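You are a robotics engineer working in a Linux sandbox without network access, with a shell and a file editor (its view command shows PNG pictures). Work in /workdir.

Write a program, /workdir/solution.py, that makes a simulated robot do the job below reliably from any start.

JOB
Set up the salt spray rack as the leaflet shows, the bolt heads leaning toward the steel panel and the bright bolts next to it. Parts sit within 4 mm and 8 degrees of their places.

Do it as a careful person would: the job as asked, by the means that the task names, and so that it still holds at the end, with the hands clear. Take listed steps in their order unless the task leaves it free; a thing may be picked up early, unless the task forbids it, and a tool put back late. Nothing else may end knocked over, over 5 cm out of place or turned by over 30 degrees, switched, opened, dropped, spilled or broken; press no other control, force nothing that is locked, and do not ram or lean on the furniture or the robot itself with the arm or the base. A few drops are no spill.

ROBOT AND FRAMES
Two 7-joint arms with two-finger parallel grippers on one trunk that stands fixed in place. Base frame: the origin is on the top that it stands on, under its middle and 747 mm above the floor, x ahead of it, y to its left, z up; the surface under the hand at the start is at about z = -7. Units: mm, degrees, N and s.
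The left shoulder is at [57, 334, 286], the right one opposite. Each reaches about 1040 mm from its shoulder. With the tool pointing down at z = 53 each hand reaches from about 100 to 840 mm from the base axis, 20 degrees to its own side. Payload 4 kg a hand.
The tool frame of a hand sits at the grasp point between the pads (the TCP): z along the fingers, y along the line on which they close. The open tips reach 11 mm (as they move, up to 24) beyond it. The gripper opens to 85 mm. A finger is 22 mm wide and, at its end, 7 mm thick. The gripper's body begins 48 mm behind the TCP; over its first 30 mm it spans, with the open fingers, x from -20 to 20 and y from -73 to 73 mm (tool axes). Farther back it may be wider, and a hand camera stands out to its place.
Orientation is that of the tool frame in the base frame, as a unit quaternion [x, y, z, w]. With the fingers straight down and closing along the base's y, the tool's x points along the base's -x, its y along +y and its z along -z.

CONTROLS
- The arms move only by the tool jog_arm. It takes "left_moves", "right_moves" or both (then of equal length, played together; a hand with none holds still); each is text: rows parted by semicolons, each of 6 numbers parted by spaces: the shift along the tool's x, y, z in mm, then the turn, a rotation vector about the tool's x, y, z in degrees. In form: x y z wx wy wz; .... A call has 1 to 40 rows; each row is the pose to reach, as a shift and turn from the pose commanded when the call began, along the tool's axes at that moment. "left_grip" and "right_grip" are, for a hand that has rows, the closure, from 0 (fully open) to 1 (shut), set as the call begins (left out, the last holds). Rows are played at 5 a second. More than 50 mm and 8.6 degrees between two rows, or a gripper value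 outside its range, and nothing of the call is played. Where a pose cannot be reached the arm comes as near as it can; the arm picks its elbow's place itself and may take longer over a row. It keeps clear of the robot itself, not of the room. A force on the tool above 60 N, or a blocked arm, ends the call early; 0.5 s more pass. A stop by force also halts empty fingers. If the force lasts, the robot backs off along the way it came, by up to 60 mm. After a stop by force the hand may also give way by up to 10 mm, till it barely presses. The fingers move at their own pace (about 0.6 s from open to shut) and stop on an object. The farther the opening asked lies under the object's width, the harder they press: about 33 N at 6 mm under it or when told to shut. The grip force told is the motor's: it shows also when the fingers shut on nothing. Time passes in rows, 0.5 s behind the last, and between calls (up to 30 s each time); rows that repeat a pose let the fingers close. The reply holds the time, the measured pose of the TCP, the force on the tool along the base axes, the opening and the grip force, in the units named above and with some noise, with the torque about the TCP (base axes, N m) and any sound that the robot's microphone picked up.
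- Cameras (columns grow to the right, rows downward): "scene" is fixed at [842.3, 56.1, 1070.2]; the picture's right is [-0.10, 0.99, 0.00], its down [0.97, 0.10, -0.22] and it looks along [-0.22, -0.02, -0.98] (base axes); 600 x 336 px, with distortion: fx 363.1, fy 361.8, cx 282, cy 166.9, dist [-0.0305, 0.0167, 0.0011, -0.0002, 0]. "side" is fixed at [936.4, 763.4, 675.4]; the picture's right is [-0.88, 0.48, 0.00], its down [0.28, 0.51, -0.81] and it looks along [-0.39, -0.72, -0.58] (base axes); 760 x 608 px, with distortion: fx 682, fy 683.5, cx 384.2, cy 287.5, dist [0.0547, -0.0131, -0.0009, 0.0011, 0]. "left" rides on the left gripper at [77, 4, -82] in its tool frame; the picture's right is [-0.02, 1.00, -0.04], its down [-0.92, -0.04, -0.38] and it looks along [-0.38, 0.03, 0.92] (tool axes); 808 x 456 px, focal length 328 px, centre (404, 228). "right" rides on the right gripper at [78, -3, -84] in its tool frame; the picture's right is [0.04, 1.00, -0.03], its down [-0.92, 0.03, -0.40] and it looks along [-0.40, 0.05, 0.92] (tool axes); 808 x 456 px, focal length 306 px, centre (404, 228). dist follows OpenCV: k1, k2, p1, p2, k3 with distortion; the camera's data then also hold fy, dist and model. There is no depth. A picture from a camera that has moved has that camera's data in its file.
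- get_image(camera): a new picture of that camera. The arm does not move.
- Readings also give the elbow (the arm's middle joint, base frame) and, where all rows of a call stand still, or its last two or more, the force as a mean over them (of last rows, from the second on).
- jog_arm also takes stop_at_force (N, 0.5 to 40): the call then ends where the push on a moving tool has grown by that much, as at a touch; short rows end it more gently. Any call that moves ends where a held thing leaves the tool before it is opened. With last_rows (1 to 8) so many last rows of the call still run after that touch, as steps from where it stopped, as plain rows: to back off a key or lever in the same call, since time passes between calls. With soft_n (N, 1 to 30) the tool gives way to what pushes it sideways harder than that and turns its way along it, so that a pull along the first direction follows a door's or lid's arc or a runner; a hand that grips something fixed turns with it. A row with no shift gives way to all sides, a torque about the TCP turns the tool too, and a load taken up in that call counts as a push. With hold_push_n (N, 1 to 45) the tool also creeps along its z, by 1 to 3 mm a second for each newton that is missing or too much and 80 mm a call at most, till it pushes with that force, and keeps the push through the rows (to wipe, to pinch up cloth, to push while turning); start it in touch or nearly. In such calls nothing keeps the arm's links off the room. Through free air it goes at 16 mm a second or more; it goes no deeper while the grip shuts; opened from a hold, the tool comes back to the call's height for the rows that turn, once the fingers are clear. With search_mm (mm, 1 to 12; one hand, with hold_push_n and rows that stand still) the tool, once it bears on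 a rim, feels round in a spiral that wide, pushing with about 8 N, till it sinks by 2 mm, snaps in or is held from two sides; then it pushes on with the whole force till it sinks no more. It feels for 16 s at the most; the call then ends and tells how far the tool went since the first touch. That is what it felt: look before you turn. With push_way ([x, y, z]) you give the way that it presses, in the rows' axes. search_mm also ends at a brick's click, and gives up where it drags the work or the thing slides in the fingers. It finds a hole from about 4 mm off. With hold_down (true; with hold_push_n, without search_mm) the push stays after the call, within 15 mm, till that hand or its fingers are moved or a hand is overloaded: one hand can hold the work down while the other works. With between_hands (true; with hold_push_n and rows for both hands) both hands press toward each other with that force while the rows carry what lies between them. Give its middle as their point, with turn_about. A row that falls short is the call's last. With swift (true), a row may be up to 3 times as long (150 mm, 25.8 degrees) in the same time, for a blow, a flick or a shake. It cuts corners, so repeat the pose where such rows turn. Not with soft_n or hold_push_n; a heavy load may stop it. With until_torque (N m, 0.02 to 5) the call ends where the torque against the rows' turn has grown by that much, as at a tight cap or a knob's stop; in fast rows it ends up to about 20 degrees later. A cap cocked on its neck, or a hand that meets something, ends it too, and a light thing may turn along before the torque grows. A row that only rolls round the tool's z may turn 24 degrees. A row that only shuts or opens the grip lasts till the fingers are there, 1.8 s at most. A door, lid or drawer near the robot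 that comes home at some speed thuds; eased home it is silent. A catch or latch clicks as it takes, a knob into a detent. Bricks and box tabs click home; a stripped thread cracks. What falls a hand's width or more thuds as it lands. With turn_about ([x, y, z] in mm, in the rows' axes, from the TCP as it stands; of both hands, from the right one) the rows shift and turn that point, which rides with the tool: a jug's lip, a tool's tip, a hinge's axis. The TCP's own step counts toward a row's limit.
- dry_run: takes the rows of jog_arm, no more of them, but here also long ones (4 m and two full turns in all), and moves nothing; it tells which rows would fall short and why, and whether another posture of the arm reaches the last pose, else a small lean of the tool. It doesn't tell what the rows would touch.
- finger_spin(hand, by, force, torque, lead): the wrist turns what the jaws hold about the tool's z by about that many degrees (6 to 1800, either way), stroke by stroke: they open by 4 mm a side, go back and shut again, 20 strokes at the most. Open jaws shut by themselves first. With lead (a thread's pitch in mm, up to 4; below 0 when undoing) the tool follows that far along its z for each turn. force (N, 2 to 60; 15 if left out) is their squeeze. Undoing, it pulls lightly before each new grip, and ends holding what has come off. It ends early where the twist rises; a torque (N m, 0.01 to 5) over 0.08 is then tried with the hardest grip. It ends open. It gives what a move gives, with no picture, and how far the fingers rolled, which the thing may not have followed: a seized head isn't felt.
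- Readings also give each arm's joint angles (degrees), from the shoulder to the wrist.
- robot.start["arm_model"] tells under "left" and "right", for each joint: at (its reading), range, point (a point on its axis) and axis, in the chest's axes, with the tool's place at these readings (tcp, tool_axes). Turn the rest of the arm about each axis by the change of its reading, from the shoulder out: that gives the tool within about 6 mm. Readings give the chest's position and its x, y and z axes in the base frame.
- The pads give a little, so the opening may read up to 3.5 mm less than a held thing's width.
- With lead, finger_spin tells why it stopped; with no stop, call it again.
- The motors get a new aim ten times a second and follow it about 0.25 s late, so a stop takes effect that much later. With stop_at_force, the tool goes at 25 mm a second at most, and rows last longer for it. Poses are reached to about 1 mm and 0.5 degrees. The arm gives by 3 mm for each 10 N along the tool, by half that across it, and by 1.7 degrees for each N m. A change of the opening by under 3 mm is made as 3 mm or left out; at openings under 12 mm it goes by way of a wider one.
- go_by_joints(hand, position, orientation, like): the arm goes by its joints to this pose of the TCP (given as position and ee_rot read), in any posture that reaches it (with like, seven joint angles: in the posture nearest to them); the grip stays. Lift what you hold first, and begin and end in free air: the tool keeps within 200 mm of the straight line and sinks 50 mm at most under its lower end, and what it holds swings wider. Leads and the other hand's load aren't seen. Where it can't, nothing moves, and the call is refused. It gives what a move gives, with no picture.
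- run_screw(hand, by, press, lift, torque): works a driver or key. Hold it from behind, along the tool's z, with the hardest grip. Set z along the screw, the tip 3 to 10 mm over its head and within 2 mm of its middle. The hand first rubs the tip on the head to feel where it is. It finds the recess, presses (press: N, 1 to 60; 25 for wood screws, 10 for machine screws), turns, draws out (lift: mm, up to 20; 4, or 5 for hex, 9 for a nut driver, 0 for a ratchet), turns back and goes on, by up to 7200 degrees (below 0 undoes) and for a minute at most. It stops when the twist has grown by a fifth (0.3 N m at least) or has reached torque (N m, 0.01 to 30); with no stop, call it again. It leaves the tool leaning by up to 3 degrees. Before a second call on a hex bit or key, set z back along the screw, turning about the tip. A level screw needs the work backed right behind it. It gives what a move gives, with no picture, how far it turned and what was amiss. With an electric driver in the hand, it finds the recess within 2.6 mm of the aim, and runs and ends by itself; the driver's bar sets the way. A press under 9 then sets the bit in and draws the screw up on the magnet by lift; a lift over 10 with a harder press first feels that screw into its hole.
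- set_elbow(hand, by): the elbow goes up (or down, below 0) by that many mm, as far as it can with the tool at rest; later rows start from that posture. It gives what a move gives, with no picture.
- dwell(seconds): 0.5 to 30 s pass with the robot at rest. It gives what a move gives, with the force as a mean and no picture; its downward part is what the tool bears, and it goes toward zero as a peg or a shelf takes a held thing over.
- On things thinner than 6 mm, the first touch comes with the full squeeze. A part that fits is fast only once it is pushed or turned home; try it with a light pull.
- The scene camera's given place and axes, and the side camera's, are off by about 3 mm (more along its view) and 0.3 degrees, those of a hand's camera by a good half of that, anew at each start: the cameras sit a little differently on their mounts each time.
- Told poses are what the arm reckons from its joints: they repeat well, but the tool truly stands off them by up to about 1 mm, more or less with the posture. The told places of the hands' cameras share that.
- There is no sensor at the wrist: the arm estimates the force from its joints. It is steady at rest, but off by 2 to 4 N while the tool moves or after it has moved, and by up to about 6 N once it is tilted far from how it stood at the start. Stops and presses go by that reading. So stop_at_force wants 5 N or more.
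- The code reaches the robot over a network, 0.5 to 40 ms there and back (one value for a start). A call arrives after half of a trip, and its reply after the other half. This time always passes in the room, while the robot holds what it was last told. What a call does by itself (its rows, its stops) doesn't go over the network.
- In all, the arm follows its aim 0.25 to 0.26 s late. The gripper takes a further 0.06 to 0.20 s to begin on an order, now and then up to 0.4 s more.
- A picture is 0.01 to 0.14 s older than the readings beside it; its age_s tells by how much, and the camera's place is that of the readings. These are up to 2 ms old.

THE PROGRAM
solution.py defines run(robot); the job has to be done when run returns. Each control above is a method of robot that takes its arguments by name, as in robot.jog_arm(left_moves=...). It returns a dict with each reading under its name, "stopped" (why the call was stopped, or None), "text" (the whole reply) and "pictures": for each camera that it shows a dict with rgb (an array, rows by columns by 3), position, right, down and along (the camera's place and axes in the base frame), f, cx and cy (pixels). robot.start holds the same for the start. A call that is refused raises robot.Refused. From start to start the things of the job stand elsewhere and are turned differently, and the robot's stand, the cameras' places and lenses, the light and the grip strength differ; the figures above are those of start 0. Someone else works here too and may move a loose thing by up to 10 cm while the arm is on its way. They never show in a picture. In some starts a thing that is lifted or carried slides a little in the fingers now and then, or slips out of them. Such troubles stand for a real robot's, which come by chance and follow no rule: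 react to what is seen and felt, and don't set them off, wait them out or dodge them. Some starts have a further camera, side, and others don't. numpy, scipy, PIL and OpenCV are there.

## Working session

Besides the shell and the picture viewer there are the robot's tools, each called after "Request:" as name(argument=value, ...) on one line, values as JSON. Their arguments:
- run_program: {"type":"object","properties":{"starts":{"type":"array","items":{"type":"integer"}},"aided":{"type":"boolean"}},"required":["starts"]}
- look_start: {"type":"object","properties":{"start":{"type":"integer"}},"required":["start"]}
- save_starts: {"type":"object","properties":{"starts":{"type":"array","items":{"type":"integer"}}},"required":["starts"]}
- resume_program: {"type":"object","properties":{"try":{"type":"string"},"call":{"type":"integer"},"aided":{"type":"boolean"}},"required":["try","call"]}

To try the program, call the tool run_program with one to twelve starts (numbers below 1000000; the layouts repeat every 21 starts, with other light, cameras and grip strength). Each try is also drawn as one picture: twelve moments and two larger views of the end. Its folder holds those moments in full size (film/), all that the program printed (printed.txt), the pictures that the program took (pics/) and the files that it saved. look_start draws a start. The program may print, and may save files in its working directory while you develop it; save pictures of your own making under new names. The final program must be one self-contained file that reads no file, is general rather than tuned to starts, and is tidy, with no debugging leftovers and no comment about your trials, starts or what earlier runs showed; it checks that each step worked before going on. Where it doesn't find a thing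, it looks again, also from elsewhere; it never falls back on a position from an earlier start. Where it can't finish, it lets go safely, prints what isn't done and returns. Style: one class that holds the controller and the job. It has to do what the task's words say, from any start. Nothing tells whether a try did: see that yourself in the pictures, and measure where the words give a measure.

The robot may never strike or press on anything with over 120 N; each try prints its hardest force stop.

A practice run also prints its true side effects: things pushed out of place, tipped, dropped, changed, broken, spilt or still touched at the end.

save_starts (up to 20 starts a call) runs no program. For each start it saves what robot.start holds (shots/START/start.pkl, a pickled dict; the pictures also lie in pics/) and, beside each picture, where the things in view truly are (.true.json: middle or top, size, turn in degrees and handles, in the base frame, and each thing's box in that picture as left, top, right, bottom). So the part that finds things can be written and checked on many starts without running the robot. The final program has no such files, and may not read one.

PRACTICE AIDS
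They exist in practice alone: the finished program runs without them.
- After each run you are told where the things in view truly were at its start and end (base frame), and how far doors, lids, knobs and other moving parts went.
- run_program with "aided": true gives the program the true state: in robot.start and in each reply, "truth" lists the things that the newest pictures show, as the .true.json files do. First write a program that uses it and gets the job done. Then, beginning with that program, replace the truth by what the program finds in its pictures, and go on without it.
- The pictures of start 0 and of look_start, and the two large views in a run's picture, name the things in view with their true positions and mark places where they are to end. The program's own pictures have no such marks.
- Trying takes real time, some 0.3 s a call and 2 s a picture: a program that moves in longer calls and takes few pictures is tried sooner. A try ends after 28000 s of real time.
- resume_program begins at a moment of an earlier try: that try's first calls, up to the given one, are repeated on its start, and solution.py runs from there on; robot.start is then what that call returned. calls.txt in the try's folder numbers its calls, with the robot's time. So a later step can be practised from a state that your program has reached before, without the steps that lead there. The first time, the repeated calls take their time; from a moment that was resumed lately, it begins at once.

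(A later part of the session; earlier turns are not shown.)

View /workdir/v/a.png

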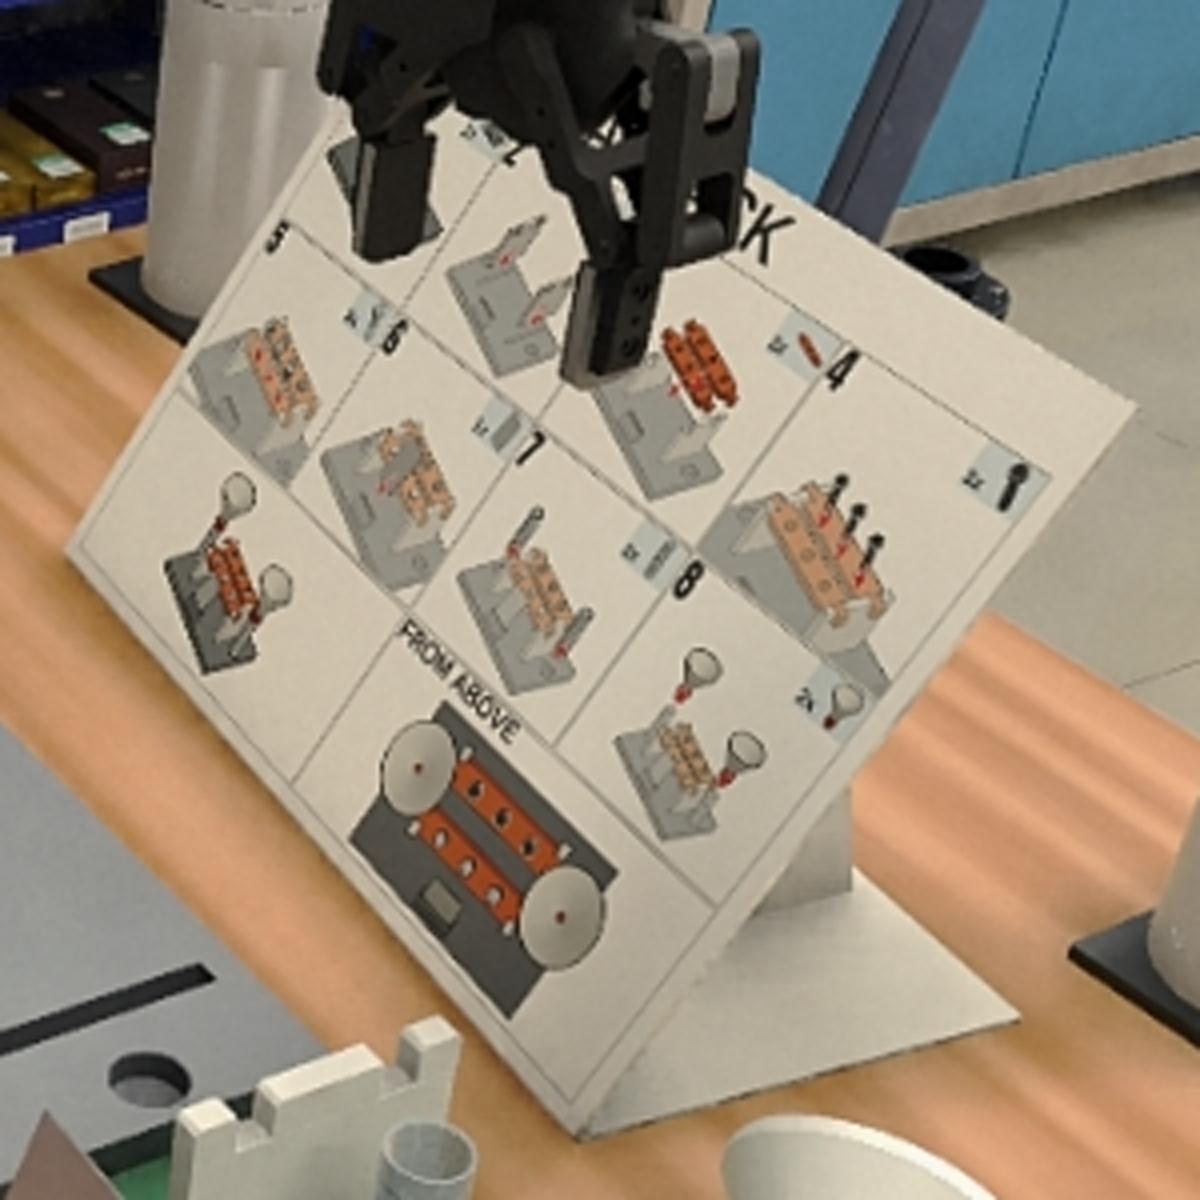

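View /workdir/v/b.png

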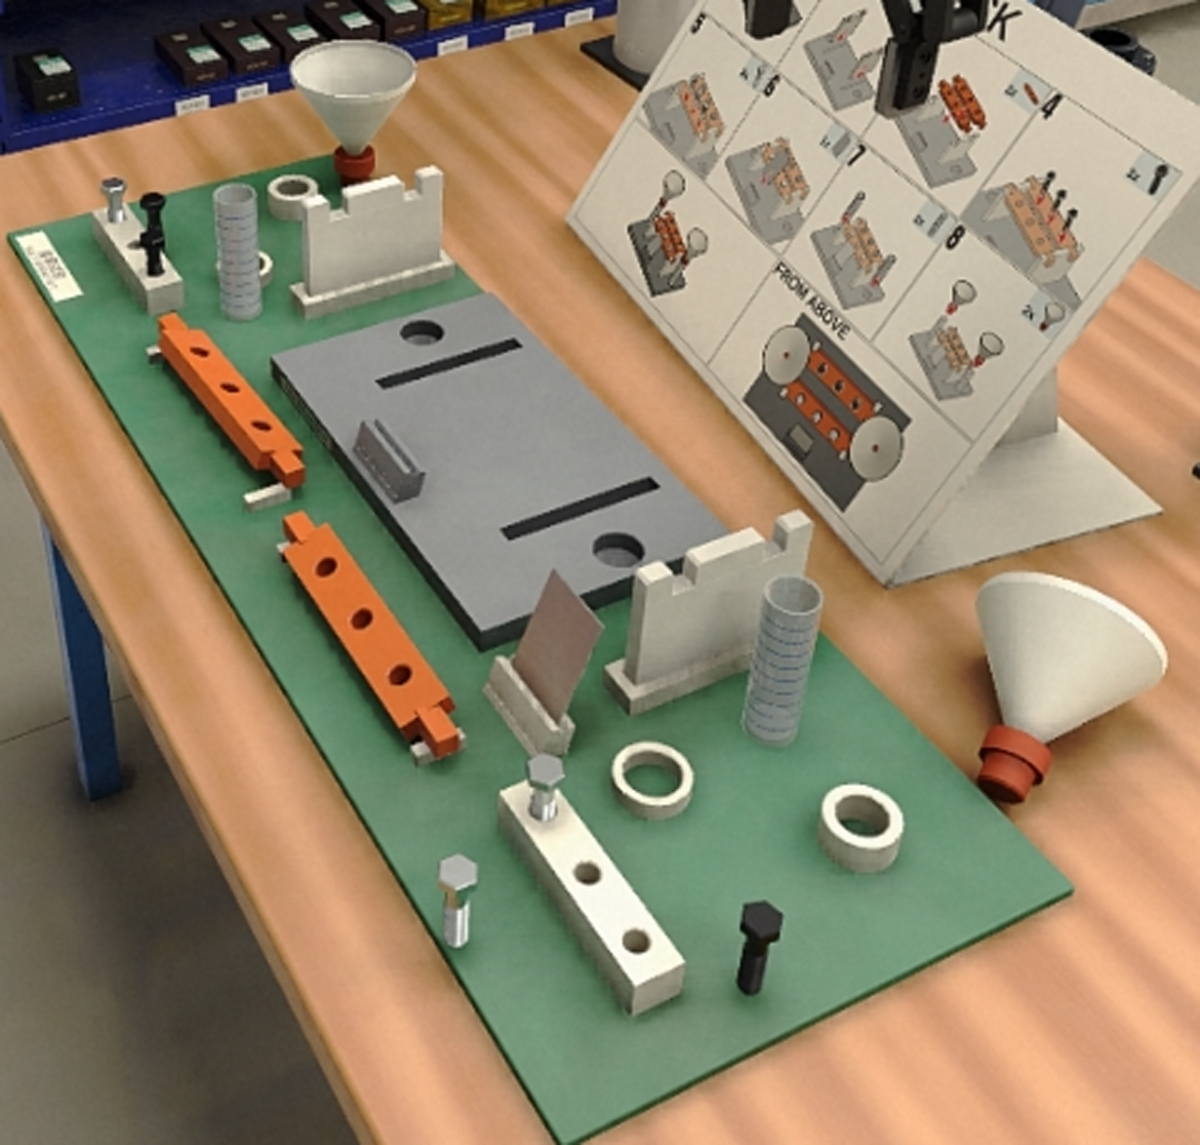

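View /workdir/v/c.png

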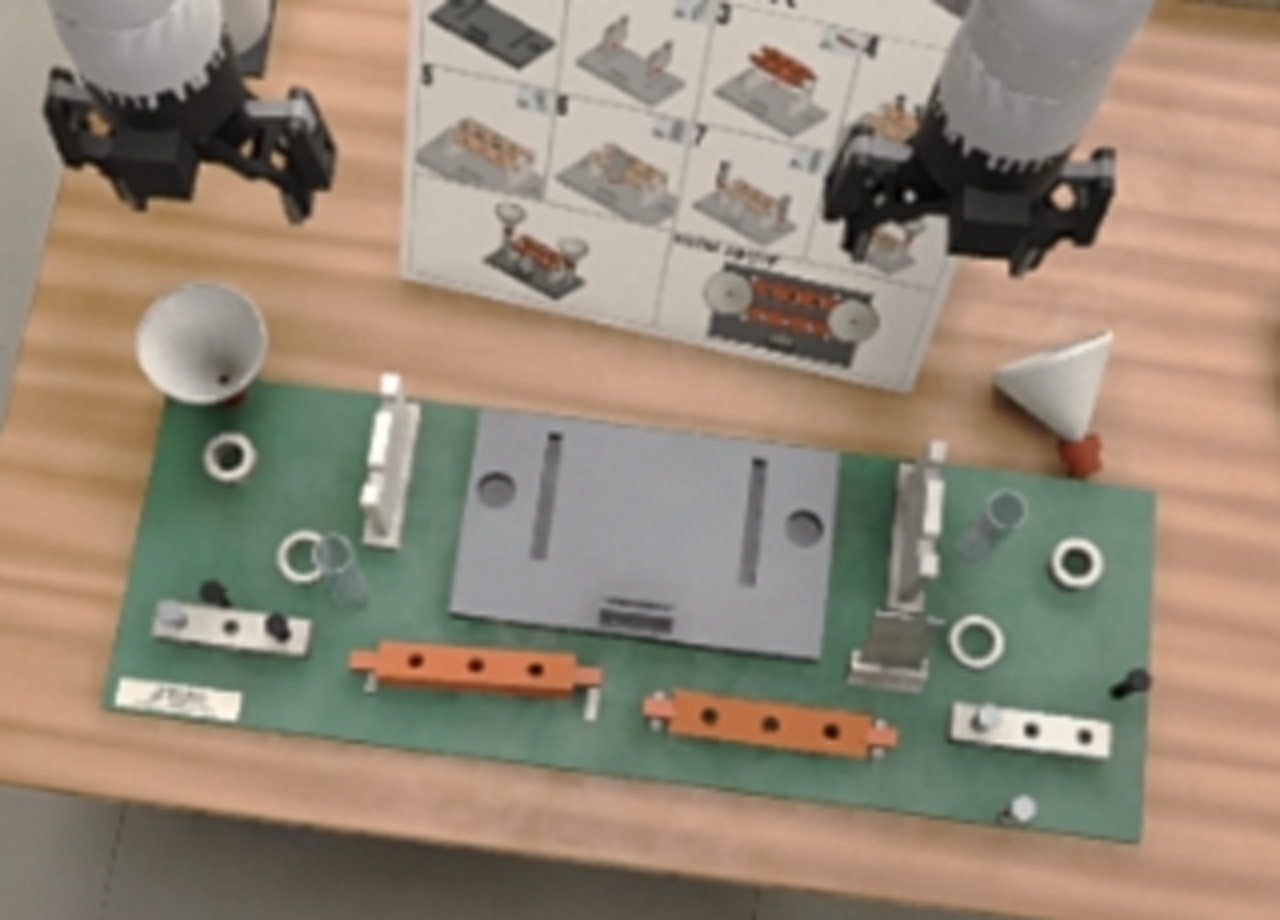

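```bash
cd /workdir; cat > mont.py <<'E'
import sys,cv2,numpy as np
def mont(ims,cols,out):
    h=max(i.shape[0] for i in ims);w=max(i.shape[1] for i in ims)
    rows=(len(ims)+cols-1)//cols
    M=np.zeros((rows*h,cols*w,3),np.uint8)
    for k,i in enumerate(ims):
        M[k//cols*h:k//cols*h+i.shape[0],k%cols*w:k%cols*w+i.shape[1]]=i
    cv2.imwrite(out,M)
E
python3 - <<'E'
import cv2,json,os,numpy as np
from mont import mont
for g in range(4):
    ims=[]
    for s in range(g*6,g*6+6):
        im=cv2.imread(f'shots/{s}/pics/000_scene.png')
        im=cv2.resize(im[20:270,100:500],None,fx=2.2,fy=2.2,interpolation=cv2.INTER_CUBIC)
        cv2.putText(im,str(s),(10,30),0,1,(0,255,255),2)
        ims.append(im)
    mont(ims,2,f'v/m{g}.png')
for s in range(40):
    print(s,os.path.exists(f'shots/{s}/pics/000_side.png'),[ (c,cv2.imread(f'shots/{s}/pics/000_{c}.png').shape[:2],json.load(open(f'shots/{s}/pics/000_{c}.json'))['f'],json.load(open(f'shots/{s}/pics/000_{c}.json'))['position']) for c in ['scene','left','right','side'] if os.path.exists(f'shots/{s}/pics/000_{c}.png')])
E
```

```text
0 True [('scene', (336, 600), 363.1, [842.3, 56.1, 1070.2]), ('left', (456, 808), 328.4, [327.3, 223.3, 399.5]), ('right', (456, 808), 306.4, [338.2, -195.6, 409.6]), ('side', (608, 760), 682.0, [936.4, 763.4, 675.4])]
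1 True [('scene', (336, 600), 466.3, [914.1, 7.1, 1080.3]), ('left', (456, 808), 280.5, [383.9, 289.3, 409.8]), ('right', (456, 808), 296.5, [338.9, -184.2, 434.7]), ('side', (608, 760), 818.8, [1043.9, -861.7, 981.6])]
2 True [('scene', (336, 600), 300.8, [509.4, 285.6, 1134.9]), ('left', (456, 808), 335.1, [358.7, 139.6, 423.6]), ('right', (456, 808), 295.5, [422.9, -296.1, 390.2]), ('side', (608, 760), 670.4, [1198.9, -404.7, 713.6])]
3 True [('scene', (336, 600), 322.6, [467.9, 59.0, 1117.7]), ('left', (456, 808), 305.3, [420.9, 399.4, 368.0]), ('right', (456, 808), 295.8, [294.1, -49.2, 392.0]), ('side', (608, 760), 810.7, [1346.7, -489.0, 987.8])]
4 True [('scene', (336, 600), 387.3, [598.1, -69.3, 1445.5]), ('left', (456, 808), 336.0, [355.7, 415.4, 414.2]), ('right', (456, 808), 294.0, [385.2, -30.1, 332.8]), ('side', (608, 760), 522.8, [750.6, 748.3, 873.1])]
5 True [('scene', (336, 600), 407.8, [747.5, 218.4, 1046.9]), ('left', (456, 808), 299.0, [287.7, 91.8, 419.2]), ('right', (456, 808), 314.1, [378.0, -297.2, 375.2]), ('side', (608, 760), 699.6, [1171.2, -213.1, 769.2])]
6 True [('scene', (336, 600), 305.6, [784.5, 353.7, 1086.9]), ('left', (456, 808), 300.9, [415.8, 229.4, 399.9]), ('right', (456, 808), 294.8, [426.9, -195.5, 326.5]), ('side', (608, 760), 649.5, [801.7, 915.9, 673.8])]
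7 True [('scene', (336, 600), 443.7, [816.6, 90.7, 1070.5]), ('left', (456, 808), 302.8, [338.4, 186.6, 429.3]), ('right', (456, 808), 322.6, [338.8, -181.2, 419.7]), ('side', (608, 760), 818.8, [1713.5, -250.8, 1316.1])]
8 True [('scene', (336, 600), 464.5, [843.0, 7.3, 1107.1]), ('left', (456, 808), 290.6, [365.2, 125.4, 362.0]), ('right', (456, 808), 311.1, [280.7, -287.5, 434.4]), ('side', (608, 760), 835.3, [1372.5, 1087.2, 1285.1])]
9 True [('scene', (336, 600), 391.6, [530.9, 408.7, 1425.6]), ('left', (456, 808), 307.5, [346.9, 183.9, 412.3]), ('right', (456, 808), 280.7, [401.8, -245.1, 381.2]), ('side', (608, 760), 559.1, [1067.9, 122.5, 932.1])]
10 True [('scene', (336, 600), 274.6, [734.9, 225.9, 1081.0]), ('left', (456, 808), 325.6, [404.3, 249.6, 414.5]), ('right', (456, 808), 336.1, [361.1, -107.6, 383.0]), ('side', (608, 760), 827.0, [1113.1, -868.8, 801.8])]
11 True [('scene', (336, 600), 276.4, [836.1, 166.7, 1100.4]), ('left', (456, 808), 305.7, [447.7, 424.9, 361.5]), ('right', (456, 808), 341.6, [299.2, -48.6, 398.1]), ('side', (608, 760), 703.7, [1203.1, 585.1, 683.1])]
12 True [('scene', (336, 600), 314.9, [561.7, 194.4, 1067.4]), ('left', (456, 808), 275.4, [407.4, 252.2, 361.2]), ('right', (456, 808), 302.6, [410.2, -243.8, 360.6]), ('side', (608, 760), 627.2, [1040.8, -226.7, 859.1])]
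13 True [('scene', (336, 600), 368.9, [467.8, -84.2, 1156.7]), ('left', (456, 808), 274.9, [423.5, 212.8, 361.4]), ('right', (456, 808), 318.4, [411.0, -222.9, 398.6]), ('side', (608, 760), 725.3, [1274.9, -357.6, 644.4])]
14 True [('scene', (336, 600), 461.7, [1107.7, 147.5, 1413.9]), ('left', (456, 808), 274.5, [370.6, 120.4, 331.0]), ('right', (456, 808), 298.0, [401.3, -311.3, 332.8]), ('side', (608, 760), 717.7, [1240.6, 629.1, 675.2])]
15 True [('scene', (336, 600), 357.9, [755.7, -118.9, 1077.9]), ('left', (456, 808), 277.6, [356.6, 156.7, 424.6]), ('right', (456, 808), 292.9, [424.5, -330.4, 324.8]), ('side', (608, 760), 809.0, [1179.3, 353.0, 1195.4])]
16 True [('scene', (336, 600), 424.8, [845.3, 260.5, 1086.5]), ('left', (456, 808), 292.3, [349.6, 164.9, 364.7]), ('right', (456, 808), 275.3, [334.8, -203.8, 434.5]), ('side', (608, 760), 827.0, [1565.0, -414.4, 914.2])]
17 True [('scene', (336, 600), 445.9, [850.7, 45.1, 1121.3]), ('left', (456, 808), 316.6, [355.9, 164.9, 413.7]), ('right', (456, 808), 280.8, [409.9, -247.9, 385.7]), ('side', (608, 760), 648.1, [1135.7, 706.9, 693.2])]
18 True [('scene', (336, 600), 447.6, [830.1, 40.1, 1103.3]), ('left', (456, 808), 292.7, [338.0, 466.9, 380.4]), ('right', (456, 808), 314.1, [298.6, 14.9, 346.0]), ('side', (608, 760), 810.7, [1181.3, 1080.1, 1437.1])]
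19 True [('scene', (336, 600), 439.6, [820.3, 80.6, 1057.7]), ('left', (456, 808), 321.3, [432.3, 259.0, 362.5]), ('right', (456, 808), 288.3, [366.2, -122.4, 347.7]), ('side', (608, 760), 659.7, [1019.0, -435.0, 726.0])]
20 True [('scene', (336, 600), 444.9, [659.0, 394.1, 1468.3]), ('left', (456, 808), 277.0, [348.1, 155.9, 429.7]), ('right', (456, 808), 306.1, [333.6, -193.3, 403.1]), ('side', (608, 760), 810.7, [1439.0, -273.6, 1055.6])]
21 True [('scene', (336, 600), 375.7, [942.0, 249.9, 1133.4]), ('left', (456, 808), 316.5, [299.1, 673.8, 360.6]), ('right', (456, 808), 278.0, [361.4, -128.7, 339.1]), ('side', (608, 760), 598.1, [862.7, -544.6, 845.0])]
22 True [('scene', (336, 600), 471.1, [959.9, 290.6, 1418.0]), ('left', (456, 808), 292.4, [384.7, 280.6, 342.8]), ('right', (456, 808), 297.8, [361.1, -136.7, 409.7]), ('side', (608, 760), 637.7, [986.2, -499.5, 838.1])]
23 True [('scene', (336, 600), 420.2, [466.7, -241.2, 1503.1]), ('left', (456, 808), 295.2, [369.6, 118.4, 363.1]), ('right', (456, 808), 320.9, [396.0, -263.4, 341.7]), ('side', (608, 760), 652.5, [1230.8, -186.0, 789.5])]
24 True [('scene', (336, 600), 315.3, [712.0, 207.7, 1112.6]), ('left', (456, 808), 274.6, [378.4, 382.0, 344.9]), ('right', (456, 808), 276.0, [295.2, -23.6, 420.5]), ('side', (608, 760), 575.0, [1130.5, -278.8, 801.3])]
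25 True [('scene', (336, 600), 335.9, [823.0, 13.5, 1067.4]), ('left', (456, 808), 285.3, [394.8, 564.5, 358.1]), ('right', (456, 808), 270.1, [294.3, 10.9, 432.7]), ('side', (608, 760), 809.8, [937.5, 1147.8, 897.1])]
26 True [('scene', (336, 600), 461.7, [859.1, 145.8, 1393.9]), ('left', (456, 808), 315.3, [368.2, 96.1, 356.0]), ('right', (456, 808), 338.4, [444.1, -362.7, 366.9]), ('side', (608, 760), 790.7, [1217.4, -194.2, 721.5])]
27 True [('scene', (336, 600), 372.4, [876.0, -19.9, 1072.0]), ('left', (456, 808), 294.2, [406.2, 239.5, 327.9]), ('right', (456, 808), 309.6, [367.9, -126.1, 358.8]), ('side', (608, 760), 835.3, [993.9, 785.1, 1227.0])]
28 True [('scene', (336, 600), 466.3, [402.8, -134.6, 1466.9]), ('left', (456, 808), 299.2, [331.8, 204.3, 391.0]), ('right', (456, 808), 313.1, [351.2, -161.2, 398.4]), ('side', (608, 760), 654.0, [1157.8, -195.2, 805.1])]
29 True [('scene', (336, 600), 443.7, [835.7, 58.6, 1110.0]), ('left', (456, 808), 310.4, [369.2, 131.8, 401.4]), ('right', (456, 808), 283.6, [342.2, -346.9, 344.3]), ('side', (608, 760), 818.8, [1047.4, -640.9, 1193.6])]
30 True [('scene', (336, 600), 283.4, [429.5, 374.0, 1065.9]), ('left', (456, 808), 309.4, [346.1, 159.2, 369.0]), ('right', (456, 808), 302.3, [382.1, -287.0, 373.8]), ('side', (608, 760), 835.3, [1417.3, -258.5, 1045.0])]
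31 True [('scene', (336, 600), 305.1, [806.9, 339.7, 1035.2]), ('left', (456, 808), 295.7, [382.0, 283.7, 353.4]), ('right', (456, 808), 329.1, [365.8, -120.7, 375.8]), ('side', (608, 760), 827.0, [1055.0, -701.7, 1044.0])]
32 True [('scene', (336, 600), 435.5, [838.3, -95.3, 1101.4]), ('left', (456, 808), 329.5, [423.8, 382.4, 377.1]), ('right', (456, 808), 272.1, [297.3, -28.1, 381.8]), ('side', (608, 760), 499.9, [903.6, 520.9, 946.7])]
33 True [('scene', (336, 600), 337.1, [826.0, -104.5, 1015.0]), ('left', (456, 808), 277.3, [415.1, 240.2, 343.3]), ('right', (456, 808), 279.2, [405.8, -245.0, 363.8]), ('side', (608, 760), 827.0, [1421.8, -230.5, 1527.9])]
34 True [('scene', (336, 600), 396.8, [793.4, 126.9, 1113.1]), ('left', (456, 808), 281.4, [349.8, 161.5, 355.6]), ('right', (456, 808), 273.3, [397.6, -253.9, 409.5]), ('side', (608, 760), 765.6, [1140.0, -406.7, 786.0])]
35 True [('scene', (336, 600), 466.3, [1007.9, 5.3, 1450.4]), ('left', (456, 808), 296.2, [375.9, 87.7, 382.7]), ('right', (456, 808), 307.3, [395.9, -261.9, 425.6]), ('side', (608, 760), 827.0, [1108.4, 839.5, 1140.1])]
36 True [('scene', (336, 600), 392.3, [766.3, -182.8, 1064.3]), ('left', (456, 808), 271.7, [355.5, 148.7, 420.7]), ('right', (456, 808), 277.5, [418.8, -331.3, 324.9]), ('side', (608, 760), 706.8, [1264.6, 143.3, 644.7])]
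37 True [('scene', (336, 600), 276.3, [573.0, 110.3, 1153.1]), ('left', (456, 808), 268.8, [287.1, 72.4, 407.6]), ('right', (456, 808), 320.9, [403.2, -251.8, 360.8]), ('side', (608, 760), 818.8, [1542.8, -301.8, 1005.5])]
38 True [('scene', (336, 600), 272.4, [627.2, 3.6, 1157.0]), ('left', (456, 808), 302.4, [366.6, 103.1, 337.6]), ('right', (456, 808), 305.1, [399.5, -260.7, 324.9]), ('side', (608, 760), 658.2, [1060.2, 600.6, 861.5])]
39 True [('scene', (336, 600), 242.8, [816.2, 371.8, 1067.8]), ('left', (456, 808), 288.8, [378.6, 515.1, 368.3]), ('right', (456, 808), 278.2, [299.1, -7.7, 363.6]), ('side', (608, 760), 630.8, [727.5, -444.7, 959.5])]
```

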